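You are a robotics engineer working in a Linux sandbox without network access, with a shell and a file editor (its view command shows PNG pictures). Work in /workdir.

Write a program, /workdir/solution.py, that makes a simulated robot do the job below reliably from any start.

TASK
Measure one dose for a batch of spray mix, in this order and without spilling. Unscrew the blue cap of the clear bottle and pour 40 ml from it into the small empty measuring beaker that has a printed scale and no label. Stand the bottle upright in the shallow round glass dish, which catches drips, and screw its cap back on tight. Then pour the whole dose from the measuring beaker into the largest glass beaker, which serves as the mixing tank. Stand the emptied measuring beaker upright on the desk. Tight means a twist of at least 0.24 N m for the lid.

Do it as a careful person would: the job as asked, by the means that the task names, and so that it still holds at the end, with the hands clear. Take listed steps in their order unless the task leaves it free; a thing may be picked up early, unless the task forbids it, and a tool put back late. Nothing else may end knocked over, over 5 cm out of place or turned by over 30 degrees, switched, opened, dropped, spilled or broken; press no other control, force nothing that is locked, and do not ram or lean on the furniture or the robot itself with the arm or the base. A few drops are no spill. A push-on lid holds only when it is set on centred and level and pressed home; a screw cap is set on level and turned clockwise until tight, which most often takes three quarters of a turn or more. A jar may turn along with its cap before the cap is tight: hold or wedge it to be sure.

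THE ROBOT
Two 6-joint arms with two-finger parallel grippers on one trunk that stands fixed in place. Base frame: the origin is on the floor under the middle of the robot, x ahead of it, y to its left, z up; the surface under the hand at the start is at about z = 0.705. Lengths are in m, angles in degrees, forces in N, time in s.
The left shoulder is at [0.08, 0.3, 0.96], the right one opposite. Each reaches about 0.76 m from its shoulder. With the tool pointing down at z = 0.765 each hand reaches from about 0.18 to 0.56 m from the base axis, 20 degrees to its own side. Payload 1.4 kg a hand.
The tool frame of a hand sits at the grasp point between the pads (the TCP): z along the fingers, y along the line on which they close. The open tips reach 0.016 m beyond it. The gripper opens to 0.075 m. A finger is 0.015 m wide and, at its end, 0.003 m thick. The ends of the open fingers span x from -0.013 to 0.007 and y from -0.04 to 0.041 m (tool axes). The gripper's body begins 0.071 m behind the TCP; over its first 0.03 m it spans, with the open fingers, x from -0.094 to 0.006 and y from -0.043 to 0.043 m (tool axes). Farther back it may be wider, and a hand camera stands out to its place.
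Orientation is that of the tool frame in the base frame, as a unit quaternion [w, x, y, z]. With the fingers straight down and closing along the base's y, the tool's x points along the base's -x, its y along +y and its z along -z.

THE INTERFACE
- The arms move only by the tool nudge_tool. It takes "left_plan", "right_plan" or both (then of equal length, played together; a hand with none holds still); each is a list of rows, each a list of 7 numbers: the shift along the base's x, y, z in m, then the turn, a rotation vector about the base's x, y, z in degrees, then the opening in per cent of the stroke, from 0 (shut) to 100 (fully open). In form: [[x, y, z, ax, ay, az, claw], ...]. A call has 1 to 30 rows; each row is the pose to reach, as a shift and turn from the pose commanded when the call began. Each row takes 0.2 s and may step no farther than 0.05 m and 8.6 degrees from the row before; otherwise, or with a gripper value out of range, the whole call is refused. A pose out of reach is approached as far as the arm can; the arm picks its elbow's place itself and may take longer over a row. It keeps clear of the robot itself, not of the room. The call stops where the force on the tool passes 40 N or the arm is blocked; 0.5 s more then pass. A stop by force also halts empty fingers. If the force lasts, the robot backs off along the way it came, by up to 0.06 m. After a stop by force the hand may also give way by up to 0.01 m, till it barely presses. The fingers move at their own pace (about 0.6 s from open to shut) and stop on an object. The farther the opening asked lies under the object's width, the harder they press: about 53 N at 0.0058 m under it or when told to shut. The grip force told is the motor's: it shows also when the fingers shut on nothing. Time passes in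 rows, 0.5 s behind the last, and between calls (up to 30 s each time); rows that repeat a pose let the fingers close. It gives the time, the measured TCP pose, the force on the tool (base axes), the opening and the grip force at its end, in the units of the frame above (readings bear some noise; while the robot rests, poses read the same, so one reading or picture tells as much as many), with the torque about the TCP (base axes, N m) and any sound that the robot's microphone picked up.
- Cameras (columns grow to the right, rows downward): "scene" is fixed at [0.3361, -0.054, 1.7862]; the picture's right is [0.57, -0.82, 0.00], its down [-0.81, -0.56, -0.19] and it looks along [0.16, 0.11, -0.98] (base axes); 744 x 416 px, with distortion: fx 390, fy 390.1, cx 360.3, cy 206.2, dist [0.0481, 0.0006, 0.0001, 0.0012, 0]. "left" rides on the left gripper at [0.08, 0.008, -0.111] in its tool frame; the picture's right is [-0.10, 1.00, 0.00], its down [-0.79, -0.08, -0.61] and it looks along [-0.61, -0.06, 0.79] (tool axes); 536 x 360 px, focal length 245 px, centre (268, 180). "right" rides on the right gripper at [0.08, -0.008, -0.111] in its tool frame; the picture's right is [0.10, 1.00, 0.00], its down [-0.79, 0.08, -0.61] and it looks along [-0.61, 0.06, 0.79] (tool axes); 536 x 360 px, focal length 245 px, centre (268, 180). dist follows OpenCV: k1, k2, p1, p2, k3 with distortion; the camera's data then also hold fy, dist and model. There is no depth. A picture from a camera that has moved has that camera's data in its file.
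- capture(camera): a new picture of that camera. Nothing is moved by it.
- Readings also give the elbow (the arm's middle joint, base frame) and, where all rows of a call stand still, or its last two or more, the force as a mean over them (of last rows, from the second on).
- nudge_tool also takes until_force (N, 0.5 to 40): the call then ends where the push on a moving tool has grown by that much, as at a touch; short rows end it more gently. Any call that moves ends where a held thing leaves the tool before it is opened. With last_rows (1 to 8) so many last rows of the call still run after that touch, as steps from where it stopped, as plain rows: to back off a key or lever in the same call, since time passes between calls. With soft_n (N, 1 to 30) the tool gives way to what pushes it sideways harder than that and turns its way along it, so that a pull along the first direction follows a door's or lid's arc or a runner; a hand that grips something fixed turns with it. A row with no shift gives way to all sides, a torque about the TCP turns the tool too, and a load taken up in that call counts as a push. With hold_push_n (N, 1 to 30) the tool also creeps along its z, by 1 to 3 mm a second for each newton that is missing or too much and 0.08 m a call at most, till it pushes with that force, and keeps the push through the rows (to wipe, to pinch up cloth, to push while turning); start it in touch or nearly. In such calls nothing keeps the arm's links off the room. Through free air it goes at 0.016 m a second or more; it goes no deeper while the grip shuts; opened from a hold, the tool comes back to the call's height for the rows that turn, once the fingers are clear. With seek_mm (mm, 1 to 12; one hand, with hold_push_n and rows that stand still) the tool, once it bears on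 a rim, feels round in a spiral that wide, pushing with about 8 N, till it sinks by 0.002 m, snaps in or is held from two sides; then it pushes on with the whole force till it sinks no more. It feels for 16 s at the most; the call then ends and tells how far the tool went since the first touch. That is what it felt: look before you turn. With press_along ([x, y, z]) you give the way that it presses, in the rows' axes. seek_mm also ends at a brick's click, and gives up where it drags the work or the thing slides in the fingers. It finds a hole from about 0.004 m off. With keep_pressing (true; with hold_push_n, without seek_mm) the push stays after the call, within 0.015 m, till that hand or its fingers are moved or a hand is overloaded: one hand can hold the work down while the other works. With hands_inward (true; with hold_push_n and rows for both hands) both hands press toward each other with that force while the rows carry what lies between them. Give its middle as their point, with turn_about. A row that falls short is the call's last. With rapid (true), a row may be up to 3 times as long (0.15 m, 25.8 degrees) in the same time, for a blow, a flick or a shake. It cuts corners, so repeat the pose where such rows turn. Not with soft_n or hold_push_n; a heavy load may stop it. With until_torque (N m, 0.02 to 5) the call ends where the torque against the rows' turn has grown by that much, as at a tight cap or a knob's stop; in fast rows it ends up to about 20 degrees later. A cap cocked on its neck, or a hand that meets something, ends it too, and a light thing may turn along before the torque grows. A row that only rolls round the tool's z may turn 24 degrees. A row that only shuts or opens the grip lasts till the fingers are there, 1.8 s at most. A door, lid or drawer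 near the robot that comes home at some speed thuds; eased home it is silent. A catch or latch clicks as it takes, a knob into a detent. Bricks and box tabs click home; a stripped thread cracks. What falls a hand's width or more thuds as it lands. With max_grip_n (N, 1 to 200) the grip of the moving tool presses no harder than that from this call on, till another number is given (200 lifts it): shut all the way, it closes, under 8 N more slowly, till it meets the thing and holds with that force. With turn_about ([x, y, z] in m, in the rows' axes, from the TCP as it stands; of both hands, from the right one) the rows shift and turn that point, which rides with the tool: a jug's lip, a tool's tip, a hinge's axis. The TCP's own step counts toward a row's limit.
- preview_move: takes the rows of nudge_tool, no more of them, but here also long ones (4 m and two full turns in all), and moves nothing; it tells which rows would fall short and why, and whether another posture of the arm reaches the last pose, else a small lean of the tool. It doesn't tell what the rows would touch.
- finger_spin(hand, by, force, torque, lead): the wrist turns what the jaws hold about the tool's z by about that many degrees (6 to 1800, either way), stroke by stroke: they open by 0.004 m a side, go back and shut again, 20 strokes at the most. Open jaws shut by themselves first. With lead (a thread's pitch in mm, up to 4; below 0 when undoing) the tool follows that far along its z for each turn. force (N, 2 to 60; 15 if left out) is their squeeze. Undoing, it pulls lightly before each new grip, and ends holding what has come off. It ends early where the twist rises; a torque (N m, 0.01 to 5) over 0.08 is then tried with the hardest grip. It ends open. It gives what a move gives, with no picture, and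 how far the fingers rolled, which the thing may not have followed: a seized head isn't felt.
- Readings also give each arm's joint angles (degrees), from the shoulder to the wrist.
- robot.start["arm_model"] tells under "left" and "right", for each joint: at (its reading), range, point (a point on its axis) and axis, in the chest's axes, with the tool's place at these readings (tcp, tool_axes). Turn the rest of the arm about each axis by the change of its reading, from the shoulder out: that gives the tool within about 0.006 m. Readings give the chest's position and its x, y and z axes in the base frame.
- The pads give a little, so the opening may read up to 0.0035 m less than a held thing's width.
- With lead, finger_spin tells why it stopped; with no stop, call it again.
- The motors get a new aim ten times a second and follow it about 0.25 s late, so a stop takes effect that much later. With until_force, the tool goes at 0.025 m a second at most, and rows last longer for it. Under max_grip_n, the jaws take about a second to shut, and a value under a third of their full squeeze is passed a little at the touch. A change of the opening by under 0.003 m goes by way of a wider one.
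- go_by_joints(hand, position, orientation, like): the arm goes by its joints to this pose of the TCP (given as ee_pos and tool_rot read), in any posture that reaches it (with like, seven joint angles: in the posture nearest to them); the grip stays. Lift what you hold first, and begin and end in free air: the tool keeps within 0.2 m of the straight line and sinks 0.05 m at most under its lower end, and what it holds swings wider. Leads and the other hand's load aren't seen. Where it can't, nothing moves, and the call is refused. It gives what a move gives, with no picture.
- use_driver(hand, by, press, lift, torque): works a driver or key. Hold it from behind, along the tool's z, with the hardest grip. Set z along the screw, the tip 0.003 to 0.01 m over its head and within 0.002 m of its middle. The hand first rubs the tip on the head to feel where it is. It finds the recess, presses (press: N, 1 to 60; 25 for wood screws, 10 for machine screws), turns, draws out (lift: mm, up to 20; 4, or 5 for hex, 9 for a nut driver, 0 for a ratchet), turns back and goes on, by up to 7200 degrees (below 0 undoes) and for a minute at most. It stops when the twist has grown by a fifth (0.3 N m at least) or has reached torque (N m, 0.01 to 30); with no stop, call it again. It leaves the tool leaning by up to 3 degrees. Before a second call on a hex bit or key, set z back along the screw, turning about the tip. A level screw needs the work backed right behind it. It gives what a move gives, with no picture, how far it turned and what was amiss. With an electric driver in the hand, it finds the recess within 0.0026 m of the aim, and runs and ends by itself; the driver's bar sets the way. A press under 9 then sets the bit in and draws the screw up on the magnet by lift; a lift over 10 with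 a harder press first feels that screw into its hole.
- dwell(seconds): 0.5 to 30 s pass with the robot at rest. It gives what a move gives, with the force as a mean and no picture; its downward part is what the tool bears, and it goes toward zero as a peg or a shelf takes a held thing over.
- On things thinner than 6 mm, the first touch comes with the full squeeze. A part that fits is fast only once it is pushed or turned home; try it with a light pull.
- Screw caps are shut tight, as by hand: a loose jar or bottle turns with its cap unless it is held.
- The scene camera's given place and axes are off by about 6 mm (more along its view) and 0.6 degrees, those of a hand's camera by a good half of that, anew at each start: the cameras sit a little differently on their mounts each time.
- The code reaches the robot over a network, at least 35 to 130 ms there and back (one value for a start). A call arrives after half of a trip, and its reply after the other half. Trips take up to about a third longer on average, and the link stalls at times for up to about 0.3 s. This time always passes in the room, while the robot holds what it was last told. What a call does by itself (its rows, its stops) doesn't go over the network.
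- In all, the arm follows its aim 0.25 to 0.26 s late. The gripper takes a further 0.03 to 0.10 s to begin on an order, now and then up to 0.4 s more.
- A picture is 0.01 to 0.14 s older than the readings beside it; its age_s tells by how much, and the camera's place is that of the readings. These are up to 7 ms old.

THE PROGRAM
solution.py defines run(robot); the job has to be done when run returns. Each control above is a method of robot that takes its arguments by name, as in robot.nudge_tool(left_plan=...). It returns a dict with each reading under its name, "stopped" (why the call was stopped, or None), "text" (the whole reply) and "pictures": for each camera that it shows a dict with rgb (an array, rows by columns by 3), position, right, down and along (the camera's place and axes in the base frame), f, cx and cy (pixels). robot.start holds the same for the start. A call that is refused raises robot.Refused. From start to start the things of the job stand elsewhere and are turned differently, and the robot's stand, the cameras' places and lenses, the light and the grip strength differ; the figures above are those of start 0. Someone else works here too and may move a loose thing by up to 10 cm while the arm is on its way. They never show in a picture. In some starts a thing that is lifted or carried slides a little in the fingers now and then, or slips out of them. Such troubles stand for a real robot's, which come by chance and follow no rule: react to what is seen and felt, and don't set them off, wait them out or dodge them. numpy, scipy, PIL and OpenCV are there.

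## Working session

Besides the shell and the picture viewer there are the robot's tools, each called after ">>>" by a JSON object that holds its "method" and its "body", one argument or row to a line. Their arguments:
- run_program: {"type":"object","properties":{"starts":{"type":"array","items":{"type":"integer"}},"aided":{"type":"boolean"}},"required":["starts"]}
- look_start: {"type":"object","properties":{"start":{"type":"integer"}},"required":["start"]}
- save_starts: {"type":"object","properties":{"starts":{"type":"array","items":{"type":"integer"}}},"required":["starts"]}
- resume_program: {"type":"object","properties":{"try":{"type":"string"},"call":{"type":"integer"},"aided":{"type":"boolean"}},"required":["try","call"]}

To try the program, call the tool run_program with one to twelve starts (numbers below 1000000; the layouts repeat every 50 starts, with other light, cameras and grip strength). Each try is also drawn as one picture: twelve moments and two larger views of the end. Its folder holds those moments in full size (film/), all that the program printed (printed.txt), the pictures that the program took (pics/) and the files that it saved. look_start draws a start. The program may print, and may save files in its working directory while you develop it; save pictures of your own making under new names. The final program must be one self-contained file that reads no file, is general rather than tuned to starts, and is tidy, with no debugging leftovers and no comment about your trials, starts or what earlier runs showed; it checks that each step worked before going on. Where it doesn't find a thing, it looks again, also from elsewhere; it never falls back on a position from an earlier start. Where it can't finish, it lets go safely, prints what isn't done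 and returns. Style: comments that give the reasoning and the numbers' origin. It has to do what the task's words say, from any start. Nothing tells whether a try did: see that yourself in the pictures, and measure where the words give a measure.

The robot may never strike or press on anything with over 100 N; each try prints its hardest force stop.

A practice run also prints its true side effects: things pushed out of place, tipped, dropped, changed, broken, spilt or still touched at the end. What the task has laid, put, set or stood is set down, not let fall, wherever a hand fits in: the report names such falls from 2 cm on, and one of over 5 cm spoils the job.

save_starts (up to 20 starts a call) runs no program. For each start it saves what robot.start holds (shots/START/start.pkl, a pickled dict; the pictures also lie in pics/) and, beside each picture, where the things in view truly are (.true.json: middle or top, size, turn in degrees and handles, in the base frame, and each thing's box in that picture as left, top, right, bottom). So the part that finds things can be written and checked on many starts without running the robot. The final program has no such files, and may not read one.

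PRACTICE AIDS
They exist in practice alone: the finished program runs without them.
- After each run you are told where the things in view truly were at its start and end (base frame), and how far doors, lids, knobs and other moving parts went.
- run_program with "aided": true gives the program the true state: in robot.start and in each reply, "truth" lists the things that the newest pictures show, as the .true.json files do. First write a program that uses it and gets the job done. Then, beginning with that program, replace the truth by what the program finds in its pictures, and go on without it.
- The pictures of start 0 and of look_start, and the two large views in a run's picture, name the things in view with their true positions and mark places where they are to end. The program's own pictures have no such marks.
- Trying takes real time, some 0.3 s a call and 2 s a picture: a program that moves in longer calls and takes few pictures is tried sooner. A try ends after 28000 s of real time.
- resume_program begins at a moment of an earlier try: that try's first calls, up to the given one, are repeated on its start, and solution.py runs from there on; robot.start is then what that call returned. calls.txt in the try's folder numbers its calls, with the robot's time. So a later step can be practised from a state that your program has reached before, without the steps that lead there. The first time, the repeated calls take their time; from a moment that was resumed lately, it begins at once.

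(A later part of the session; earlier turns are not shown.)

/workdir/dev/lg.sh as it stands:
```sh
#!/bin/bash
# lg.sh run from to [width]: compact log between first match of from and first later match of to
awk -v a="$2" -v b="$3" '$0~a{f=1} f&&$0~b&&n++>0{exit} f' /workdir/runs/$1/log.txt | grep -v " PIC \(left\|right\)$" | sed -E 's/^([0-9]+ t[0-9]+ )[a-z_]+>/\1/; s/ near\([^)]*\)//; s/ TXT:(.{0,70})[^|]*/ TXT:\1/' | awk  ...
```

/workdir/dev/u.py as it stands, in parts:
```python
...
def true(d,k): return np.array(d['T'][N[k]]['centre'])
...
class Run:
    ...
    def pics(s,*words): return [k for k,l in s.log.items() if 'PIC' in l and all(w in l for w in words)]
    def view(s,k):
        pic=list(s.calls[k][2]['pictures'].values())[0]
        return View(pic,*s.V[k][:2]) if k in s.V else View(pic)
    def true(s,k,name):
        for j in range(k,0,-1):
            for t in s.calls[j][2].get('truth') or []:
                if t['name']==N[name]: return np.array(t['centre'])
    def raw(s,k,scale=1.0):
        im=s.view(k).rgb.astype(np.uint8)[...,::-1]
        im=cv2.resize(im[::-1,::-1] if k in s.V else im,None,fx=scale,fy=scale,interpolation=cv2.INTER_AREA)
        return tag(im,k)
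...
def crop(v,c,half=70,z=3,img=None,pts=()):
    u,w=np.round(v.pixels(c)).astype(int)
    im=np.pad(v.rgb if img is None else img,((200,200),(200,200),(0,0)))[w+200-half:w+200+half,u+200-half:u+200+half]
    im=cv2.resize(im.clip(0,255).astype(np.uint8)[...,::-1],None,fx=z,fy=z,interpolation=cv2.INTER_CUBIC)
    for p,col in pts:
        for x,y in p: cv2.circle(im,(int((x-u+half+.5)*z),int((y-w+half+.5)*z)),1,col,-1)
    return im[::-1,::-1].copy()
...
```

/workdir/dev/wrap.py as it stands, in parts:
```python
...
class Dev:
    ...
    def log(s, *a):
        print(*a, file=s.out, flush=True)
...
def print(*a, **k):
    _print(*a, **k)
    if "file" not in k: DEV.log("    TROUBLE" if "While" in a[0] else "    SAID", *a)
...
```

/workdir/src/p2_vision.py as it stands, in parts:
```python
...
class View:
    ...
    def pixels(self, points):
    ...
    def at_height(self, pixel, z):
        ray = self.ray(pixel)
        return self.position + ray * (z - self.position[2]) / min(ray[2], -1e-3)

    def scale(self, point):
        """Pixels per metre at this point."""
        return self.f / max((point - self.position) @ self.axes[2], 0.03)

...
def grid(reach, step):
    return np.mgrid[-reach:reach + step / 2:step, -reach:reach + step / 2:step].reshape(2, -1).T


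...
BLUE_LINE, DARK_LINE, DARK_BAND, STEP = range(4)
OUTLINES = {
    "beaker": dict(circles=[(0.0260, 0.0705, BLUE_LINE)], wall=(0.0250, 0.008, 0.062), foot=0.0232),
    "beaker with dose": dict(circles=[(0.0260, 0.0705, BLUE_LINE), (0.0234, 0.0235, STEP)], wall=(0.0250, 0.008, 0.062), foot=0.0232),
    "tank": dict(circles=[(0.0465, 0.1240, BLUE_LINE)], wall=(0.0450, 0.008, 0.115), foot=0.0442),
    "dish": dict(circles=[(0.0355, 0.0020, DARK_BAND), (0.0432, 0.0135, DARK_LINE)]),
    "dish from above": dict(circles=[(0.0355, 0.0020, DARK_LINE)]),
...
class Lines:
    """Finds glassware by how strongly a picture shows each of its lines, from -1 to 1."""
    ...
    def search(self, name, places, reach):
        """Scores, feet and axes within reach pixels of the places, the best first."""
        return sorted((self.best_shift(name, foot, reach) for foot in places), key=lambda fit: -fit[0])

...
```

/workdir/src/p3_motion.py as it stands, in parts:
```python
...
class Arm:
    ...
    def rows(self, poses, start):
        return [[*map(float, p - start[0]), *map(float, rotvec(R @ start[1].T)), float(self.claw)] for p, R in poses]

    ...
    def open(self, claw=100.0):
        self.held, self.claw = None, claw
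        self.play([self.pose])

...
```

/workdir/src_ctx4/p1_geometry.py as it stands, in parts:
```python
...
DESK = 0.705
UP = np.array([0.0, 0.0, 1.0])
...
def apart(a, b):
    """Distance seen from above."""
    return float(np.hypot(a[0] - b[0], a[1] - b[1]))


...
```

```bash
cd /workdir; cat src/p2_vision.py | sed -n 260,545p
```

```text
            if len(fits) < 8 and all(np.linalg.norm(foot - other) > 0.003 or angle_between(axis, lean) > 3 for other, lean in fits):
                fits.append((foot, axis))
        return max((self.refine(name, *fit) for fit in fits), key=lambda fit: fit[0])

    def from_above(self, name, places):
        """The feet of all that looks like the thing to the scene camera within 25 mm of the places, the likeliest first."""
        view, feet = self.view, []
        reach = int(np.ceil(0.025 * view.scale(np.array([0.45, 0.0, DESK]))))
        # Each least score is a little over what chance matches of that outline reach.
        for shape, least in [("dish from above", 0.42), ("dish mirroring a lamp", 0.26)] if name == "dish" else [(name, 0.22)]:
            height = OUTLINES[shape]["circles"][0][1]
            feet += [view.at_height(view.pixels(foot + height * axis), DESK + height) - height * UP
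                     for score, foot, axis in self.search(shape, places, reach) if score > least]
        return feet

    def bottle_axis(self, neck):
        """The direction from the bottle's foot to its neck, which shows how far the camera's reading leans."""
        def value(angles):
            return self.score("bottle", neck - RING_HEIGHT * leaning(angles), leaning(angles)) - 0.0003 * (angles @ angles)
        angles = np.zeros(2)
        for reach, step in ((7, 1.0), (0.75, 0.25)):
            angles = max(angles + grid(reach, step), key=value)
        return leaning(angles)


def front_edge(view):
    """Where the desk's pale top gives way to the brown floor and the dark robot, in the scene camera's picture."""
    xs = np.arange(0.15, 0.45, 0.005)
    strip = np.stack(np.broadcast_arrays(xs[:, None], np.linspace(-0.25, 0.15, 41), DESK), -1)
    pale = np.median(sample(view.rgb[..., 2], view.pixels(strip)), axis=1)
    return xs[1 + np.argmax(pale[2:] - pale[:-2])]


# The bottle's neck bears a thin blue ring, by which it is aimed at. Heights are from the bottle's foot.
RING_RADIUS, RING_OUTSIDE, RING_HEIGHT = 0.0152, 0.0168, 0.1165
MOUTH_RADIUS, MOUTH_HEIGHT = 0.013, 0.133
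CAP_RADIUS = 0.017
CAP_TIGHT, CAP_LOOSE = 0.0115, 0.0155  # the cap's middle over the ring, screwed home and just resting
CAP_ALONE = [(0.016, 0.008), (CAP_RADIUS, 0.007), (CAP_RADIUS, -0.008)]  # radius and height from its middle
CAP_WITH_RING = CAP_ALONE + [(0.0165, -0.0125)]


def blueness(rgb):
    return (rgb[..., 2] - np.maximum(rgb[..., 0], rgb[..., 1])) / (rgb[..., 2] + 25.0)


def blue_excess(rgb):
    return rgb[..., 2] - 0.5 * (rgb[..., 0] + rgb[..., 1])


def falling_edge(steps, share):
    """Where along the steps each row of shares first falls from 1 to 0."""
    return steps[0] + (steps[1] - steps[0]) * (np.minimum.accumulate(share, 1).sum(1) - 0.5)


def outside_hull(corners, points):
    """How far each point lies outside the convex hull of the corners."""
    hull = corners[cv2.convexHull(corners.astype(np.float32), returnPoints=False)[:, 0]]
    edge = np.roll(hull, -1, 0) - hull
    normal = np.c_[edge[:, 1], -edge[:, 0]] / (np.linalg.norm(edge, axis=1, keepdims=True) + 1e-9)
    normal *= -np.sign(((hull.mean(0) - hull) * normal).sum())
    return (points @ normal.T - (hull * normal).sum(1)).max(1)


def blue_blobs(view, z):
    """The places of round blue patches that have the cap's size if they lie at this height, the likeliest first."""
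    mask = cv2.morphologyEx((blueness(view.rgb) > 0.25).astype(np.uint8), cv2.MORPH_OPEN, np.ones((5, 5)))
    _, _, stats, middles = cv2.connectedComponentsWithStats(mask)
    blobs = []
    for (_, _, width, height, area), middle in zip(stats[1:], middles[1:]):
        place = view.at_height(middle, z)
        size = np.sqrt(area / np.pi) / view.scale(place) / CAP_RADIUS
        if 0.65 < size < 1.6 and area > 0.45 * max(width, height) ** 2:
            blobs.append((abs(np.log(size)), place))
    return [place for _, place in sorted(blobs, key=lambda blob: blob[0])]


def cap_edge(view, blob, margin):
    """Points on the convex outline of a blue patch and of blue within margin pixels of it, to a part of a pixel."""
    close = cv2.distanceTransform((~blob).astype(np.uint8), cv2.DIST_L2, 3) < margin
    mask = ((blueness(view.rgb) > 0.25) & close).astype(np.uint8)
    contours = cv2.findContours(mask, cv2.RETR_EXTERNAL, cv2.CHAIN_APPROX_NONE)[0]
    edge = np.vstack([contour[:, 0] for contour in contours if len(contour) > 15]).astype(float)
    edge = edge[outside_hull(edge, edge) > -1.2]
    normal = np.array([outside_hull(edge, edge + d) - outside_hull(edge, edge - d) for d in 3 * np.eye(2)]).T
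    normal /= np.linalg.norm(normal, axis=1, keepdims=True) + 1e-9
    steps = np.arange(-2.0, 3.6, 0.25)
    profile = sample(blue_excess(view.rgb), edge[:, None] + steps[:, None] * normal[:, None])
    inner, outer = profile[:, :5].max(1), profile[:, -3:].mean(1)
    share = np.clip((profile - outer[:, None]) / np.maximum(inner - outer, 1)[:, None], 0, 1)
    offset = steps[0] + 0.25 * (np.maximum.accumulate(share[:, ::-1], 1).sum(1) - 0.5)
    inside = np.all((edge > 4) & (edge < np.array(mask.shape[::-1]) - 5), axis=1)
    return (edge + offset[:, None] * normal)[inside & (inner - outer > 15)]


def fit_cap(view, near, radius, shape, axis=UP):
    """The middle of the cap if it shows within the radius, from its outline; its size gives its range."""
    mask = cv2.morphologyEx((blueness(view.rgb) > 0.25).astype(np.uint8), cv2.MORPH_OPEN, np.ones((5, 5)))
    _, labels, stats, middles = cv2.connectedComponentsWithStats(mask)
    fits = []
    for label in np.flatnonzero(stats[1:, 4] > 150) + 1:
        size = np.sqrt(stats[label, 4] / np.pi)
        ray = view.ray(middles[label])
        middle = view.position + ray * view.f * CAP_RADIUS / size / (ray @ view.axes[2])
        if apart(middle, near) > radius + 0.05 or abs(middle[2] - near[2]) > 0.06:
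            continue
        edge = cap_edge(view, labels == label, 0.45 * size if shape is CAP_WITH_RING else 2)
        if len(edge) < 30:
            continue

        def miss(centre):
            return outside_hull(view.pixels(np.vstack([circle(centre + z * axis, axis, r) for r, z in shape])), edge)
        for slack in (3.0, 0.7):
            middle = least_squares(miss, middle, loss="cauchy", f_scale=slack, x_scale=0.001).x
        error = np.median(np.abs(miss(middle)))
        if error < 0.03 * size and apart(middle, near) < radius and abs(middle[2] - near[2]) < 0.03:
            fits.append((error / size, middle))
    return min(fits, key=lambda fit: fit[0])[1] if fits else None


def cap_from_side(view, near, radius, axis=UP):
    """The middle of the cap if it shows within the radius, by its sides and lower edge: its top mirrors the room."""
    disc = cv2.getStructuringElement(cv2.MORPH_ELLIPSE, (int(0.5 * CAP_RADIUS * view.scale(near)) | 1,) * 2)
    mask = cv2.morphologyEx((blueness(view.rgb) > 0.25).astype(np.uint8), cv2.MORPH_OPEN, disc)  # drops thin rings
    _, _, stats, middles = cv2.connectedComponentsWithStats(mask)
    excess, fits = blue_excess(view.rgb), []
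    # Where the top mirrors something pale, the blue patch's middle lies 4 mm under the cap's.
    for (width, pixel), rise in itertools.product(zip(stats[1:, 2], middles[1:]), (0.0, 0.004)):
        ray = view.ray(pixel)
        start = view.position + ray * view.f * 2 * CAP_RADIUS / width / (ray @ view.axes[2]) + rise * axis
        if np.linalg.norm(start - near) > radius + 0.03:
            continue
        front, edge = unit(flat(-ray)), np.arccos(CAP_RADIUS / apart(start, view.position))
        angles = edge * np.r_[-np.ones(12), np.linspace(-0.8, 0.8, 16), np.ones(12)]
        heights = np.r_[np.linspace(0.004, -0.006, 12), np.full(16, -0.008), np.linspace(-0.006, 0.004, 12)]
        spokes = np.outer(np.cos(angles), front) + np.outer(np.sin(angles), np.cross(UP, front))
        body, outs = CAP_RADIUS * spokes + np.outer(heights, UP), np.where(heights[:, None] < -0.007, -UP, spokes)

        def shown(v, swell=0.0):
            return view.pixels(v[:3] + (body + swell * outs) @ (turn(front, v[3]) @ swing(UP, axis)).T)
        pose = np.r_[start, 0.0]
        for reach in (8, 6, 4, 3.5, 3.5):
            px, steps = shown(pose), np.linspace(-reach, reach, 29)
            normal = np.array([unit(v) for v in shown(pose, 0.001) - px])
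            profile = sample(excess, px[:, None] + steps[:, None] * normal[:, None])
            inner, outer = np.median(profile[:, :7], axis=1), profile[:, 7:].min(1)
            share = np.clip(2 * (profile - outer[:, None]) / np.maximum(inner - outer, 1)[:, None] - 0.5, 0, 1)
            share[:, :4] = 1
            offset, seen = falling_edge(steps, share), (inner - outer > 15) & (outer < 0.6 * inner)

            def miss(v):
                return np.r_[(((shown(v) - px) * normal).sum(1) - offset) * seen, (v[:3] - start) / 0.02, v[3] / 12]
            fit = least_squares(miss, pose, loss="cauchy", f_scale=0.2 * reach, x_scale=[0.001, 0.001, 0.001, 1])
            pose = fit.x
        share = np.mean(seen & (np.abs(fit.fun[:-4]) < 1.0))
        if share > 0.6 and np.linalg.norm(pose[:3] - near) < radius:
            fits.append((share, pose[:3]))
    return max(fits, key=lambda fit: fit[0])[1] if fits else None


def fit_ring(view, near, radius, axis=UP, cap=None):
    """Middle and axis of the neck's ring within the radius, or None twice.

    Under a cap, given as its middle and axis, only the ring's near side counts.
    """
    excess = blue_excess(view.rgb)
    blue = np.clip(excess, 0, None) * (blueness(view.rgb) > 0.08)
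    scale = view.scale(near)
    width = max(3.5, 0.0032 * scale)
    spokes = circle(np.zeros(3), axis, 1.0)
    shown = spokes @ unit(flat(view.position - near)) > (-2 if cap is None else -0.3)
    if cap is not None:
        blue[view.behind(*cap, CAP_RADIUS, 0.008)] = 0
    # A thin line, unlike the cap or the label, is bluer than what lies on both sides of it.
    px, normal = (part[shown] for part in view.circle(near, axis, RING_RADIUS))
    smooth = cv2.GaussianBlur(blue, (0, 0), 0.25 * width)
    shifts = grid(int(radius * scale), max(1, int(0.35 * width)))
    line = [sample(smooth, shifts[:, None] + px + k * width * normal) for k in (-1, 0, 1)]
    shift = shifts[np.tanh((line[1] - np.maximum(line[0], line[2])).clip(0) / 15).sum(1).argmax()]
    pose = np.r_[view.position + view.ray(view.pixels(near) + shift) * np.linalg.norm(near - view.position), 0.0, 0.0]
    across = unit(np.cross(axis, near - view.position))

    def tilt(v):
        """It is left free, so that only the ring's width tells its range."""
        return from_rotvec(v[3] * across + v[4] * np.cross(across, axis))

    def outer_edge(v):
        low, high = (view.pixels(v[:3] + (RING_OUTSIDE * spokes + z * axis) @ tilt(v).T) for z in (-0.0008, 0.0008))
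        out = outward(low + high)
        return (low + high) / 2 + out * np.abs(((high - low) / 2 * out).sum(1))[:, None], out
    steps = np.linspace(-1.1 * width, 0.9 * width, 25)
    for _ in range(6):
        px, normal = outer_edge(pose)
        profile, masked = (sample(image, px[:, None] + steps[:, None] * normal[:, None]) for image in (excess, blue))
        top = masked.argmax(1)
        outer = profile[:, -3:].mean(1)
        contrast = profile[np.arange(len(px)), top] - outer
        seen = shown & (masked.max(1) > 14) & (masked[:, -1] < 0.5 * masked.max(1)) & (contrast > 14)
        if seen.sum() < 12:
            return None, None
        share = np.clip((profile - outer[:, None]) / np.maximum(contrast, 1)[:, None], 0, 1)
        share[np.arange(len(steps)) < top[:, None]] = 1
        target = px + normal * falling_edge(steps, share)[:, None]

        def miss(v):
            return np.r_[((outer_edge(v)[0] - target) * normal).sum(1)[seen], (v[:3] - pose[:3]) / 0.01, v[3:] / 12]
        fit = least_squares(miss, pose, loss="cauchy", f_scale=0.115 * width, x_scale=[0.001, 0.001, 0.001, 1, 1])
        pose = fit.x
    share = np.sum(np.abs(fit.fun[:-5]) < 0.25 * width) / shown.sum()
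    if share < 0.45 or np.linalg.norm(pose[:3] - near) > radius + 0.01:
        return None, None
    return pose[:3], tilt(pose) @ axis


def snap(image, px, normal, ridge):
    """Moves points along their normals onto the nearest ridge or rise of the image; gives them with weights."""
    steps = np.arange(-2.0, 2.1, 0.25)

    def at(offset):
        return sample(image, px[:, None] + (steps + offset)[:, None] * normal[:, None])
    strength = at(0) - 0.5 * (at(2.5) + at(-2.5)) if ridge else at(1) - at(-1)
    peak = strength.max(1)
    if ridge:  # it must stand over both sides, by more than the grain
        trust = ((at(0) - np.maximum(at(3), at(-3)))[np.arange(len(px)), strength.argmax(1)] - 0.004) / 0.015
    else:
        trust = peak / max(np.percentile(peak, 70), 1e-6)
    weight = np.clip(strength - 0.6 * peak[:, None], 1e-9, None)
    found = (strength[:, 0] < peak) & (strength[:, -1] < peak)
    return px + normal * (weight @ steps / weight.sum(1))[:, None], normal, np.clip(trust, 0, 1) * found


class Gauge:
    """Reads the measuring beaker in one picture, by how deep the liquid's surface lies under the rim."""
    RIM_RADIUS, RIM_HEIGHT = OUTLINES["beaker"]["circles"][0][:2]
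    SURFACE_RADIUS = 0.0234
    # The beaker's inside: its depth, and its bore of 47.3 mm. The printed marks do not agree with that bore.
    EMPTY_DEPTH, ML_PER_M = 0.0691, 1760.0

    def __init__(self, view, rim, axis):
        self.view = view
        self.pose = np.r_[rim, np.degrees([-axis[1], axis[0]])]
        bluish = cv2.GaussianBlur(tint(view.rgb), (0, 0), 0.7)
        for _ in range(3):
            self.rim_edge = snap(bluish, *self.rim_circle(self.pose), ridge=True)
            self.pose = self.fit(self.pose)
        self.rim, self.axis = self.pose[:3], leaning(self.pose[3:])
        self.faintness = min(0.4, 1 - self.rim_edge[2].mean())  # against the desk's sheen, the rim hardly stands out
        # The liquid is faintly green: it takes more of the red than glass or a shadow does.
        self.red = cv2.GaussianBlur(np.log((view.rgb[..., 0] + 12) / (view.rgb[..., 1] + 12)), (0, 0), 0.7)

    def rim_circle(self, pose):
        return self.view.circle(pose[:3], leaning(pose[3:5]), self.RIM_RADIUS, 72)

    def surface_circle(self, pose):
        axis = leaning(pose[3:5])
        return self.view.circle(pose[:3] - pose[5] * axis, axis, pose[6], 72)

    def fit(self, start, surface_edge=None):
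        """The rim's middle, the two angles of the axis and, given the surface's edge, its depth and radius."""
        def miss(pose):
            pairs = [(self.rim_circle(pose)[0], self.rim_edge)]
            if surface_edge is not None:
                pairs.append((self.surface_circle(pose)[0], surface_edge))
            across = [((px - target) * normal).sum(1) * trust for px, (target, normal, trust) in pairs]
            return np.concatenate(across + [(pose[:3] - start[:3]) / 0.005, 0.3 * (pose[3:5] - start[3:5])])
        units = [0.001, 0.001, 0.001, 1, 1, 0.001, 0.001]
        return least_squares(miss, start, loss="soft_l1", f_scale=0.25, x_scale=units[:len(start)]).x

    def volume(self):
        """In ml; None where no calm surface shows, whose edge would be a clear step nearly all the way round."""
        sight = unit(flat(self.rim - self.view.position))[:2]
        poses = [np.r_[self.rim, self.pose[3:] + roll * sight, depth, self.SURFACE_RADIUS]
                 for depth in np.arange(0.015, 0.07, 0.0005) for roll in range(-2, 3)]
        px, normal = (np.array(part) for part in zip(*map(self.surface_circle, poses)))
        steps = np.tanh((sample(self.red, px + 1.8 * normal) - sample(self.red, px - 1.5 * normal)) / 0.03).mean(1)
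        self.clearness = steps.max()
        if steps.max() < 0.45:
            return None
        pose = poses[steps.argmax()]
        for _ in range(3):
            pose = self.fit(pose, snap(self.red, *self.surface_circle(pose), ridge=False))
        self.fitted = pose
        # Of a faint rim only the upper edge shows, up to 1.3 mm over the middle of its bead.
        return (self.EMPTY_DEPTH - pose[5] + 0.0032 * self.faintness) * self.ML_PER_M
```

```bash
cd /workdir/dev; cat > f1.py <<'E'
from u import *
r=Run('021_start116')
a=r.raw(112,1.3); v=r.view(114)
b=crop(v,np.array([0.53,0.02,0.78]),78,3)[::-1,::-1]
h=max(a.shape[0],b.shape[0])
cv2.imwrite('/workdir/pics/z.png',np.hstack([np.pad(x,((0,h-x.shape[0]),(0,0),(0,0))) for x in (a,b)]))
v=r.view(112);print(v.pixels(r.true(112,'bottle')+0.05*UP), r.true(112,'bottle'))
E
python f1.py
```

```text
[336.  211.6] [ 0.6 -0.   0.8]
```

View /workdir/pics/z.png

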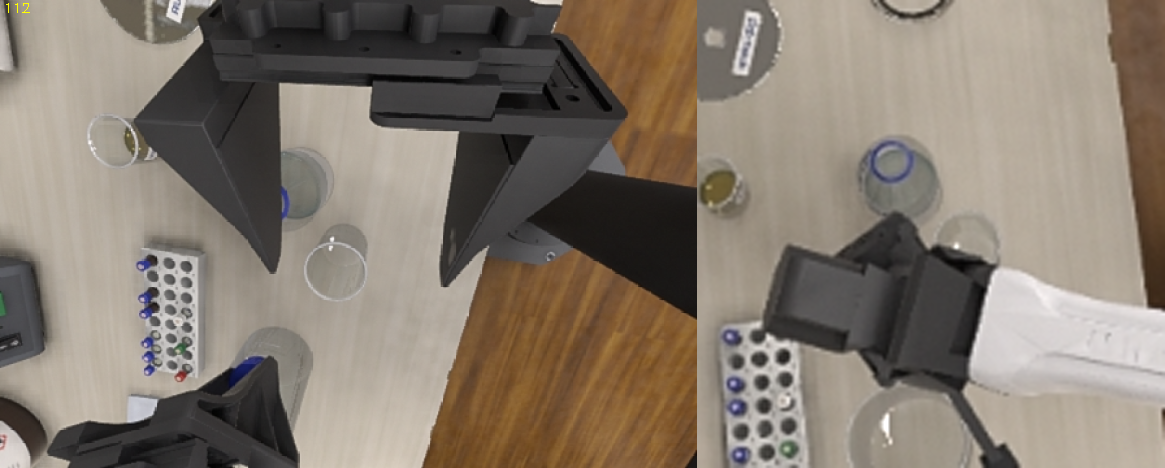

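```bash
cd /workdir; grep -l "slipped" runs/*/printed.txt; for f in $(grep -l "slipped" runs/*/log.txt); do echo == $f; grep -B3 -A1 "slipped" $f | grep -v "^    [a-z_]* " | cut -c1-330 | head -8; done; cat dev/slip.py | head -40
```

```text
runs/014_start16/printed.txt
runs/014_start50/printed.txt
runs/018_start102/printed.txt
runs/021_start116/printed.txt
== runs/014_start16/log.txt
271 t301 empty_beaker>lift>settle L4 d(0,0,35) r(0,0,0) c0 ->(497,29,776) F(4,-4,-6) M(-6,-9,4) o53.7  |b(497,32,761) t2 y-90
272 t302 empty_beaker>lift>settle L1 d(3,-2,14) r(-1,-1,0) c0 ->(500,27,791) F(4,-3,-3) M(-2,-10,0) o53.7  |b(499,30,776) t0 y-90
273 t304 empty_beaker>approach>travel L9 d(-58,138,103) r(20,20,-27) c0 ->(444,162,898) F(-0,-1,1) M(0,7,-2) o24.0  STOP:stopped in row 9 (left hand): the held thing left the tool; the commanded pose is now the measured one TXT:stopped in row 9 (left hand): the held thing left the tool; the commanded pose is now the measured one
274 t306 empty_beaker>take_beaker>approach>travel L8 d(-68,38,-87) r(-16,-22,40) c0 ->(377,197,814) F(0,1,4) M(7,10,-9) o0.0 
== runs/014_start50/log.txt
110 t103 recover>open R1 d(0,0,0) r(0,0,0) c100 ->(420,-101,814) F(1,-0,-1) M(-7,5,2) o74.8 
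111 t104 recover>withdraw>settle R4 d(0,0,25) r(0,0,0) c100 ->(421,-101,837) F(1,-0,-3) M(-6,-6,-1) o74.8 
112 t106 recover>withdraw>settle R4 d(6,-19,55) r(-0,0,0) c100 ->(424,-117,892) F(-3,2,-3) M(4,-1,-4) o74.8 
113 t106 pour_dose>take_bottle>approach>travel R2 d(-4,18,13) r(-1,-1,-11) c100 ->(425,-102,910) F(8,-1,-2) M(2,-3,5) o74.8 
== runs/018_start102/log.txt
90 t92 pour_dose>lift>settle R1 d(2,3,12) r(1,0,-1) c0 ->(379,-137,806) F(-0,-1,-6) M(-2,-6,6) o64.3  |B(377,-140,803) t1 y29
91 t94 pour_dose>travel R17 d(143,87,5) r(1,0,-5) c0 ->(436,-102,948) F(6,-0,-1) M(0,4,-2) o0.0  STOP:stopped in row 8 (right hand): the held thing left the tool; the commanded pose is now the measured one TXT:stopped in row 8 (right hand): the held thing left the tool; the commanded pose is now the measured one |B(399,-130,771)
92 t95 recover>open R1 d(0,0,0) r(0,0,0) c100 ->(436,-102,948) F(0,1,0) M(2,2,-2) o75.1 
93 t96 pour_dose>take_bottle>approach>travel R2 d(-28,-19,-43) r(-1,-0,-10) c100 ->(408,-121,900) F(6,-2,-2) M(-14,-1,5) o75.1 
== runs/021_start116/log.txt
102 t100 pour_dose>lift>settle R4 d(0,0,35) r(0,0,0) c0 ->(404,-56,798) F(5,-0,-6) M(13,0,-5) o64.3  |B(410,-59,793) t2 y124
103 t101 pour_dose>lift>settle R1 d(2,2,13) r(1,0,-0) c0 ->(404,-56,807) F(5,0,-7) M(2,5,-1) o64.3  |B(410,-59,801) t2 y124
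104 t103 pour_dose>travel R7 d(139,21,6) r(2,-0,-28) c0 ->(545,-28,842) F(1,0,2) M(-12,15,7) o29.5  |B(552,-34,772) t1 y106
    TROUBLE While trying to pour 40 ml into the measuring beaker: the bottle slipped out of the right hand
105 t104 draw_back>open R1 d(0,0,0) r(0,0,0) c100 ->(547,-29,838) F(-9,-1,3) M(-1,-3,-2) o74.8 
from u import *
# changes of the opening while shut
for n in sys.argv[1:]:
    r=Run(n);out=[]
    for h in('left','right'):
        prev=None;shut=False
        for k,c in enumerate(r.calls):
            if not c or c[0]!='nudge_tool': continue
            pl=c[1].get(h+'_plan')
            o=c[2][h+'_opening']*1000
            now=shut if pl is None else pl[-1][6]==0
            if shut and now and prev is not None and abs(o-prev)>.45: out.append('%s%d:%.1f>%.1f %s'%(h[0],k,prev,o,r.log.get(k,'? ? ?').split()[2][-22:]))
            shut=now;prev=o
    print(n,out)
```

```bash
cd /workdir/dev; cat > f2.py <<'E'
from u import *
OUTLINES["open bottle"]=dict(circles=[(0.0152,0.1165,BLUE_LINE)])
OUTLINES["open bottle2"]=dict(circles=[(0.0152,0.1165,BLUE_LINE),(0.033,0.072,STEP)])
def go(v,shape):
    L=Lines(v);places=[np.array([0.46+x,y,DESK]) for x,y in grid(0.6,0.04) if abs(x)<0.26 and abs(y)<.5]
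    reach=int(np.ceil(0.025*v.scale(np.array([0.45,0,DESK]))));out=[]
    for s,f,a in L.search(shape,places,reach):
        p=v.at_height(v.pixels(f+0.1165*a),DESK+0.1165)
        if all(apart(p,q)>0.02 for _,q in out): out.append((s,p))
        if len(out)>4: break
    return ' '.join('%.2f(%.0f,%.0f)'%(s,1000*p[0],1000*p[1]) for s,p in out)
for n in ('021_start116','021_start102','021_start103','021_start151','021_start163'):
    r=Run(n)
    for k in r.pics('scene')[:2]:
        for sh in ('open bottle','open bottle2'): print(n,k,sh,go(r.view(k),sh),1000*r.true(k,'bottle'))
E
python f2.py
```

```text
021_start116 4 open bottle 0.52(698,-30) 0.51(410,-61) 0.39(199,423) 0.35(355,-218) 0.32(330,180) [409. -57. 771.]
021_start116 4 open bottle2 0.40(410,-62) 0.39(698,-30) 0.27(205,106) 0.26(218,482) 0.23(245,-1) [409. -57. 771.]
021_start116 114 open bottle 0.75(555,-37) 0.52(698,-30) 0.39(355,205) 0.32(355,-223) 0.32(349,99) [552. -34. 771.]
021_start116 114 open bottle2 0.60(555,-34) 0.40(698,-30) 0.29(198,195) 0.26(355,205) 0.25(561,33) [552. -34. 771.]
021_start102 4 open bottle 0.60(365,-251) 0.59(693,-345) 0.54(613,-76) 0.41(238,-481) 0.37(661,-340) [ 377. -258.  771.]
021_start102 4 open bottle2 0.52(365,-251) 0.40(693,-346) 0.38(613,-76) 0.24(351,-227) 0.23(574,167) [ 377. -258.  771.]
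021_start102 250 open bottle 0.62(693,-345) 0.55(509,-178) 0.55(613,-76) 0.37(236,478) 0.37(245,-490) [ 519. -185.  775.]
021_start102 250 open bottle2 0.47(510,-179) 0.42(693,-345) 0.39(613,-76) 0.25(419,4) 0.23(572,167) [ 519. -185.  775.]
021_start103 4 open bottle 0.63(721,-352) 0.51(636,-79) 0.50(334,-154) 0.33(297,196) 0.32(299,233) [ 353. -150.  771.]
021_start103 4 open bottle2 0.39(636,-79) 0.37(336,-154) 0.36(721,-352) 0.24(345,-131) 0.24(208,64) [ 353. -150.  771.]
021_start103 348 open bottle 0.63(721,-352) 0.50(636,-79) 0.49(510,-364) 0.35(297,196) 0.33(299,343) [ 527. -355.  775.]
021_start103 348 open bottle2 0.39(636,-79) 0.36(721,-352) 0.34(439,-1) 0.34(510,-364) 0.26(273,221) [ 527. -355.  775.]
021_start151 4 open bottle 0.63(687,-404) 0.55(378,-260) 0.51(601,-130) 0.44(238,-471) 0.40(250,474) [ 365. -266.  771.]
021_start151 4 open bottle2 0.50(378,-258) 0.38(687,-404) 0.37(601,-130) 0.26(706,-432) 0.24(238,-473) [ 365. -266.  771.]
021_start151 277 open bottle 0.63(687,-404) 0.56(492,-334) 0.51(601,-130) 0.43(246,477) 0.41(656,-418) [ 477. -340.  775.]
021_start151 277 open bottle2 0.42(492,-336) 0.39(687,-404) 0.37(603,-128) 0.25(706,-428) 0.25(660,-420) [ 477. -340.  775.]
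021_start163 4 open bottle 0.63(382,-330) 0.61(716,-361) 0.52(630,-87) 0.43(683,-375) 0.39(682,-333) [ 372. -325.  771.]
021_start163 4 open bottle2 0.50(380,-328) 0.40(714,-358) 0.39(630,-87) 0.26(366,-305) 0.24(592,158) [ 372. -325.  771.]
021_start163 271 open bottle 0.62(716,-361) 0.58(521,-163) 0.51(630,-87) 0.43(683,-375) 0.39(279,-490) [ 510. -161.  775.]
021_start163 271 open bottle2 0.49(519,-160) 0.41(716,-361) 0.40(630,-87) 0.26(433,-9) 0.25(277,-491) [ 510. -161.  775.]
```

```bash
cd /workdir; dev/lg.sh 021_start102 'pour_dose' 'stand_in_dish' 250 | sed -E 's/ F\([^)]*\) M\([^)]*\)//' | head -50; cat dev/a4.py | head -40
```

```text
84 t89 approach>travel L8 d(189,194,-94) r(17,13,13) c0 ->(515,97,813) o31.7  |L(511,102,811) t20 y-15
85 t90 approach>settle L1 d(-1,-4,-8) r(-0,1,-0) c0 ->(513,94,804) o31.7  |L(510,100,802) t21 y-16
86 t91 approach>wait L3 d(0,0,0) r(0,0,0) c0 ->(514,94,804) o31.7  {find beaker r0.03 -> 0.60 (447.0,-14.3,706.3) axis(-1,-1)} {__init__ q0.99}
88 t94 lift>settle R4 d(0,0,35) r(0,0,0) c0 ->(341,-117,799) o63.8  |B(340,-121,797) t0 y36
89 t94 lift>settle R1 d(-1,1,9) r(0,0,-0) c0 ->(340,-117,810) o63.8  |B(338,-121,807) t0 y35
90 t97 travel R9 d(170,49,0) r(1,0,-25) c0 ->(505,-69,799) o63.8  |B(502,-71,795) t2 y8 {fit_ring -> (506.3,-73.6,849.7) ax(2,1,57)}
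92 t99 meter>aim>tip_to R7 d(5,-3,17) r(-24,-26,0) c0 ->(508,-74,816) o63.8  |B(504,-78,815) t31 y14 {tip_to 35.0 read 31.19}
93 t100 meter>aim>settle R1 d(6,2,0) r(-1,-4,0) c0 ->(512,-74,815) o63.8  |B(508,-77,813) t35 y16
94 t102 meter>aim>tip_to R5 d(-2,5,-9) r(-15,-17,0) c0 ->(506,-69,804) o63.8  |B(502,-73,803) t58 y28 {tip_to 58.0 read 57.53} {__init__ q0.89} {fit_ring -> (465.5,-43.5,827.2) ax(-36,31,32)} {watch rim(453.7,-16.2,782.4)}
96 t103 meter>aim>tip_to R2 d(9,3,-5) r(-5,-6,0) c0 ->(518,-64,808) o63.8  |B(513,-68,807) t66 y33 {tip_to 66.0 read 65.97} {__init__ q0.88} {fit_ring -> (473.8,-38.7,825.0) ax(-39,33,25)} {watch rim(453.6,-15.4,782.3)}
98 t104 meter>aim>tip_to R2 d(-4,2,-11) r(-3,-3,0) c0 ->(515,-61,800) o63.8  |B(511,-65,800) t70 y36 {tip_to 70.0 read 69.95} {__init__ q0.94} {fit_ring -> (469.9,-34.4,815.0) ax(-41,33,21)} {watch rim(453.4,-14.9,781.7)} {volume
100 t107 meter>tip_to R8 d(-0,0,-2) r(-5,-6,0) c0 ->(512,-62,794) o63.8  |B(507,-66,795) t78 y43 {tip_to 78.0 read 77.85}
101 t110 meter>tip_to R12 d(2,2,1) r(5,5,-0) c0 ->(512,-60,796) o63.8  |B(506,-62,796) t72 y38 {tip_to 71.0 read 71.72} {__init__ q0.90} {fit_ring -> (465.2,-31.7,809.1) ax(-42,34,19)} {watch rim(453.9,-15.6,781.5)} {volume None
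103 t112 meter>tip_to R8 d(0,-0,1) r(-6,-7,0) c0 ->(513,-61,793) o63.8  |B(508,-65,793) t79 y44 {tip_to 80.0 read 79.58}
104 t115 meter>tip_to R12 d(2,1,0) r(5,5,-0) c0 ->(514,-60,794) o63.8  |B(508,-62,794) t73 y40 {tip_to 73.0 read 73.39} {__init__ q0.91} {fit_ring -> (466.1,-30.3,806.3) ax(-42,34,17)} {watch rim(454.2,-16.1,781.5)} {volume None
106 t118 meter>tip_to R8 d(0,-0,5) r(-6,-7,0) c0 ->(515,-61,794) o63.8  |B(510,-64,795) t81 y46 {tip_to 82.0 read 81.43}
107 t121 meter>tip_to R12 d(-0,-0,-3) r(5,5,-0) c0 ->(513,-60,793) o63.8  |B(507,-62,793) t75 y41 {tip_to 75.0 read 75.37} {__init__ q0.90} {fit_ring -> (465.1,-29.0,803.8) ax(-43,34,15)} {watch rim(454.3,-16.9,781.4)} {volume 
109 t123 meter>tip_to R8 d(0,-0,9) r(-6,-7,0) c0 ->(514,-62,794) o63.8  |B(509,-65,794) t83 y47 |L(511,98,802) t21 y-16 {tip_to 84.0 read 83.04}
110 t126 meter>tip_to R12 d(1,0,-3) r(5,5,-0) c0 ->(512,-62,792) o63.8  |B(506,-64,792) t77 y43 {tip_to 77.0 read 77.11} {__init__ q0.89} {fit_ring -> (464.3,-31.7,801.4) ax(-43,35,13)} {watch rim(454.5,-16.4,781.5)} {volume None
112 t129 meter>tip_to R8 d(-0,0,11) r(-6,-7,0) c0 ->(516,-61,803) o63.8  |B(511,-65,804) t85 y49 {tip_to 86.0 read 85.27}
113 t132 meter>tip_to R12 d(0,-0,-8) r(5,5,0) c0 ->(516,-60,803) o63.8  |B(510,-62,804) t79 y45 {tip_to 79.0 read 79.45} {__init__ q0.91} {fit_ring -> (467.5,-30.7,810.6) ax(-44,35,11)} {watch rim(454.5,-15.8,781.5)} {volume No
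115 t135 meter>tip_to R8 d(-0,0,11) r(-6,-7,-0) c0 ->(515,-61,804) o63.8  |B(510,-65,804) t87 y50 {tip_to 88.0 read 86.96}
116 t138 meter>tip_to R12 d(0,-0,-8) r(5,5,0) c0 ->(515,-60,803) o63.8  |B(508,-62,804) t81 y46 {tip_to 81.0 read 81.48} {__init__ q0.91} {fit_ring -> (465.8,-31.1,808.4) ax(-44,35,9)} {watch rim(454.5,-15.4,781.6)} {volume 6.5 
118 t140 meter>tip_to R8 d(-1,1,11) r(-6,-7,-0) c0 ->(515,-61,805) o63.8  |B(509,-65,805) t89 y52 {tip_to 90.0 read 89.03}
119 t143 meter>tip_to R12 d(2,1,-7) r(5,5,0) c0 ->(516,-58,805) o63.8  |B(509,-60,805) t83 y48 {tip_to 83.0 read 83.33} {__init__ q0.93} {fit_ring -> (466.8,-29.1,808.7) ax(-44,35,7)} {watch rim(454.6,-15.4,781.6)} {volume 16.5 
121 t146 meter>tip_to R8 d(-1,1,10) r(-6,-7,-0) c0 ->(517,-57,810) o63.8  |B(511,-61,810) t91 y53 {tip_to 91.9 read 91.26}
122 t149 meter>tip_to R12 d(1,-1,-8) r(5,5,0) c0 ->(516,-57,808) o63.8  |B(510,-59,808) t85 y49 {tip_to 84.9 read 85.50} {__init__ q0.92} {fit_ring -> (466.8,-28.2,809.5) ax(-45,35,5)} {watch rim(454.6,-15.2,781.7)} {volume 30.
124 t151 meter>tip_to R8 d(-1,1,9) r(-5,-6,-0) c0 ->(518,-56,813) o63.8  |B(512,-60,813) t92 y54 {tip_to 92.5 read 91.77}
125 t154 meter>tip_to R12 d(-1,-2,-11) r(5,5,-0) c0 ->(515,-59,808) o63.8  |B(508,-61,808) t86 y50 {tip_to 85.5 read 85.84} {__init__ q0.91} {fit_ring -> (465.5,-29.9,809.1) ax(-44,35,5)} {watch rim(454.5,-14.8,781.7)} {volume 3
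127 t157 meter>tip_to R8 d(-1,1,8) r(-5,-5,-0) c0 ->(516,-58,812) o63.8  |B(510,-62,811) t91 y54 {tip_to 92.2 read 91.57}
128 t160 meter>tip_to R12 d(1,-1,-8) r(5,5,0) c0 ->(514,-60,807) o63.8  |B(508,-61,808) t86 y50 {tip_to 85.2 read 85.94} {__init__ q0.90} {fit_ring -> (465.2,-30.6,808.7) ax(-44,35,5)} {watch rim(454.4,-14.7,781.7)} {volume 38.8
130 t162 meter>tip_to R8 d(-1,1,8) r(-5,-5,-0) c0 ->(516,-58,812) o63.8  |B(511,-61,813) t92 y54 {tip_to 92.4 read 92.06}
131 t165 meter>tip_to R12 d(-0,-1,-10) r(5,5,0) c0 ->(514,-59,808) o63.7  |B(508,-60,808) t86 y50 {tip_to 85.4 read 85.88} {__init__ q0.89} {fit_ring -> (465.0,-29.5,809.1) ax(-44,35,5)} {watch rim(454.4,-14.8,781.7)} {volume 42
133 t170 tip_to R16 d(7,-5,4) r(57,63,-0) c0 ->(531,-60,820) o63.8  |B(527,-60,818) t4 y8 {tip_to 0.0 read 3.14} {SAID The measuring beaker holds 42.5 ml.}
134 t172 approach>travel R12 d(-184,-185,1) r(1,3,-3) c0 ->(351,-242,823) o63.7  |B(346,-242,821) t2 y7

from u import *
import os
from multiprocessing import Pool
def truth_of(r,k):
    for j in range(k,0,-1):
        for t in r.calls[j][2].get('truth') or []:
            if t['name']==N['beaker']: return t
def surface_only(v,f,a):
    """free fit of the surface's circle, with the axis held near the outline's"""
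    red=cv2.GaussianBlur(np.log((v.rgb[...,0]+12)/(v.rgb[...,1]+12)),(0,0),0.7)
    t0=np.degrees([-a[1],a[0]]); best=None
    d=unit(f+.022*a-v.position)
    for h in np.arange(.012,.034,.0005):
      for rr in (-.012,-.006,0,.006,.012):
        c=f+h*a+rr*d; px,n=v.circle(c,a,.0234,72)
        s=np.tanh((sample(red,px+1.8*n)-sample(red,px-1.5*n))/.03).mean()
        if best is None or s>best[0]: best=(s,c)
    p=np.r_[best[1],t0]
    for _ in range(4):
        tg,n,w=snap(red,*v.circle(p[:3],leaning(p[3:]),.0234,72),ridge=False)
        p=least_squares(lambda q:np.r_[((v.circle(q[:3],leaning(q[3:]),.0234,72)[0]-tg)*n).sum(1)*w,0.3*(q[3:]-t0)],p,loss='soft_l1',f_scale=.25,x_scale=[.001]*3+[1,1]).x
    return best[0],p[:3],leaning(p[3:])
HS=np.arange(-.008,.036,.00025)
def unwrap(v,c,a,az):
    e1=unit(np.cross([0,1,0],a));e2=np.cross(a,e1)
    P=c+HS[:,None,None]*a+.0251*(np.cos(np.radians(az))[None,:,None]*e1+np.sin(np.radians(az))[None,:,None]*e2)
    return sample(np.log(v.rgb.mean(2)+12),v.pixels(P))
def one(n):
    out=[]
    try:
        r=Run(n); w=r.pics('watch')
        for k in [k for k in r.pics('take_beaker') if k>w[-1]][:2]:
            t=truth_of(r,k); v=r.view(k)
            sc,f,a=Lines(v).find('beaker',np.r_[t['centre'][:2],DESK],0.04)
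            s,c,a=surface_only(v,f,a)
            az=np.arange(-60,61,1.)+t['yaw']-90
            out.append((n,k,s,unwrap(v,c,a,az),azimuth_of(v.position-c)-(t['yaw']-90)))
    except Exception as e: print(n,repr(e))
    return out
if __name__=='__main__':
```

```bash
cd /workdir/dev; cat > f3.py <<'E'
import re,glob,numpy as np
for f in sorted(glob.glob('/workdir/runs/0[12][0-9]_*/log.txt')):
    n=f.split('/')[3]
    if int(n[:3])<15: continue
    T=[];rows=[]
    for l in open(f):
        m=re.match(r'\s+tip_to ([\d.]+) read ([\d.]+)',l)
        if m: T.append((float(m[1]),float(m[2])))
        m=re.match(r'\s+volume ([\d.]+) ',l)
        if m and len(T)>1: rows.append((T[-2],float(m[1])))
        if 'holds' in l: break
    s=''
    for (a,va),(b,vb) in zip(rows,rows[1:]):
        if va>27: s+=' [%.1f w%.1f got%.1f c%+.1f r%+.2f]'%(va,min(14,.7*(40-va)+.3),vb-va,b[0]-a[0],b[1]-a[1])
    if rows: print(n[:3],n[9:],'%.1f'%rows[-1][1],s)
E
python f3.py
```

```text
015 14 19.7  [32.2 w5.8 got5.7 c+0.4 r+0.38] [37.9 w1.8 got1.0 c-0.1 r-0.07] [38.9 w1.1 got0.5 c+0.1 r+0.32] [39.4 w0.7 got-19.7 c-7.0 r-5.96]
016 14 39.4  [32.2 w5.8 got5.7 c+0.4 r+0.38] [37.9 w1.8 got1.0 c-0.1 r-0.07] [38.9 w1.1 got0.5 c+0.1 r+0.32]
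017 1 39.7  [31.3 w6.4 got7.6 c+0.6 r+0.78] [38.9 w1.1 got0.8 c-0.4 r-0.53]
017 14 40.0  [29.9 w7.4 got8.1 c+0.8 r+0.78] [38.0 w1.7 got2.0 c-0.3 r-0.07]
017 17 39.6  [32.7 w5.4 got6.9 c+0.6 r+0.81]
017 8 41.0  [32.3 w5.7 got4.5 c+0.3 r+0.05] [36.8 w2.5 got1.9 c+0.2 r+0.39] [38.7 w1.2 got2.3 c+0.0 r+0.17]
018 102 41.3  [36.0 w3.1 got1.8 c-0.1 r-0.51] [37.8 w1.8 got3.5 c+0.3 r+0.77]
018 104 39.6  [33.0 w5.2 got2.5 c+0.3 r+0.17] [35.5 w3.4 got4.1 c+0.5 r+0.73]
018 105 40.8  [34.0 w4.5 got2.6 c+0.1 r+0.20] [36.6 w2.7 got4.2 c+0.4 r+0.49]
018 109 39.9  [28.3 w8.5 got7.7 c+0.9 r+0.58] [36.0 w3.1 got3.9 c+0.1 r+0.45]
018 110 40.2  [30.8 w6.7 got9.4 c+0.6 r+0.90]
018 111 39.8  [32.5 w5.5 got3.8 c+0.3 r+0.55] [36.3 w2.9 got3.5 c+0.3 r+0.45]
018 116 40.6  [34.8 w3.9 got5.8 c+0.2 r+0.65]
018 118 39.1  [33.2 w5.1 got4.6 c+0.2 r+0.38] [37.8 w1.8 got1.3 c+0.0 r-0.01]
018 119 40.3  [36.6 w2.7 got3.7 c-0.1 r-0.06]
021 102 42.5  [30.6 w6.9 got7.4 c+0.6 r+0.51] [38.0 w1.7 got0.8 c-0.3 r-0.20] [38.8 w1.1 got3.7 c+0.2 r+0.49]
021 103 40.0  [28.2 w8.6 got10.4 c+1.0 r+1.00] [38.6 w1.3 got-1.2 c-0.5 r-0.42] [37.4 w2.1 got2.6 c+0.7 r+0.39]
021 106 41.0  [38.1 w1.6 got-0.6 c-0.5 r-0.67] [37.5 w2.0 got3.5 c+0.7 r+1.03]
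021 109 39.3  [27.4 w9.1 got6.9 c+1.3 r+1.13] [34.3 w4.3 got4.1 c+0.3 r+0.49] [38.4 w1.4 got0.9 c-0.1 r-0.30]
021 112 39.8  [27.7 w8.9 got5.4 c+1.0 r+1.32] [33.1 w5.1 got5.8 c+0.6 r+0.65] [38.9 w1.1 got0.9 c-0.3 r-0.47]
021 151 39.9  [29.2 w7.9 got6.4 c+0.8 r+1.03] [35.6 w3.4 got1.6 c+0.2 r+0.07] [37.2 w2.3 got2.7 c+0.4 r+0.40]
021 157 40.6  [38.0 w1.7 got0.7 c-0.5 r-0.45] [38.7 w1.2 got1.9 c+0.2 r+0.49]
021 158 39.4  [33.0 w5.2 got6.4 c+0.3 r+0.32]
021 163 39.5  [27.9 w8.8 got8.2 c+0.9 r+0.74] [36.1 w3.0 got3.4 c+0.0 r+0.11]
021 166 39.4  [34.1 w4.4 got4.5 c+0.2 r+0.18] [38.6 w1.3 got0.8 c-0.2 r+0.08]
021 167 39.8  [28.8 w8.1 got5.9 c+0.8 r+0.89] [34.7 w4.0 got5.1 c+0.4 r+0.41]
```

```bash
cd /workdir; ls runs/021_start102; cat dev/a5.py | head -50; cat dev/b1.py | head -40
```

```text
calls.txt
film
film.png
log.txt
pics
printed.txt
rec.pkl
solution.py
views.pkl
from u import *
from a4 import HS
R=pickle.load(open('a4.pk','rb'));ref={}
for n,k,s,U,az in R:
    p=U[:,43:60].mean(1); rid=p-0.5*(np.roll(p,5)+np.roll(p,-5))
    offs=np.arange(-.005,.003,.00005)
    def pk(ms):
        sc=sum(np.interp(offs+m*.0108,HS,rid) for m in ms); return offs[sc.argmax()]*1e3,sc.max()/len(ms)
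    a,b,c=pk([0]),pk([1]),pk([0,1,2])
    ref.setdefault(n,[]).append((s,a[0],b[0],c[0],c[1]))
out={}
for n,L in ref.items():
    vols=[l.split()[1] for l in open('/workdir/runs/%s/log.txt'%n) if l.startswith('    volume') and 'None' not in l]
    good=[x[3] for x in L if x[0]>.55 and x[4]>.03]
    if good: out[n]=-np.mean(good)
    print(n,' | '.join('s%.2f %.1f %.1f %.1f (%.2f)'%x for x in L),' gauge',vols[-1],'ref %.2f'%out.get(n,np.nan))
pickle.dump(out,open('a5.pk','wb'))
from u import *
import os,re
ims=[]
for n in sorted(n for n in os.listdir('/workdir/runs') if n[:3] in ('013','014','017')):
    r=Run(n);w=r.pics('watch')
    if not w: continue
    k=w[-1]; k0=[j for j in w if np.linalg.norm(r.V[j][0]-r.V[k][0])<.002][0]
    v,v0=r.view(k),r.view(k0);c=r.true(k,'beaker')
    sc,f,a=Lines(v).find('beaker',np.r_[c[:2],DESK],0.04)
    d=r.true(k,'beaker')-r.true(k,'bottle');az=azimuth_of(d)
    e1=toward(az);e1=unit(e1-(e1@a)*a);e2=np.cross(a,e1)
    X,Y=np.meshgrid(np.arange(-110,110),np.arange(110,-110,-1))
    P=f+.001*(Y[...,None]*e1-X[...,None]*e2)
    D=np.log(v.rgb.mean(2)+12)-np.log(v0.rgb.mean(2)+12);D=cv2.GaussianBlur(D,(0,0),.8)
    im=sample(D,v.pixels(P));im=np.dstack([np.clip(160+900*(im-np.median(im[im!=0])),0,255)]*3).astype(np.uint8)
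    im=np.ascontiguousarray(im);cv2.circle(im,(110,110),25,(0,0,255),1)
    ims.append(tag(im,n[1:]))
sheet(ims,7)
```

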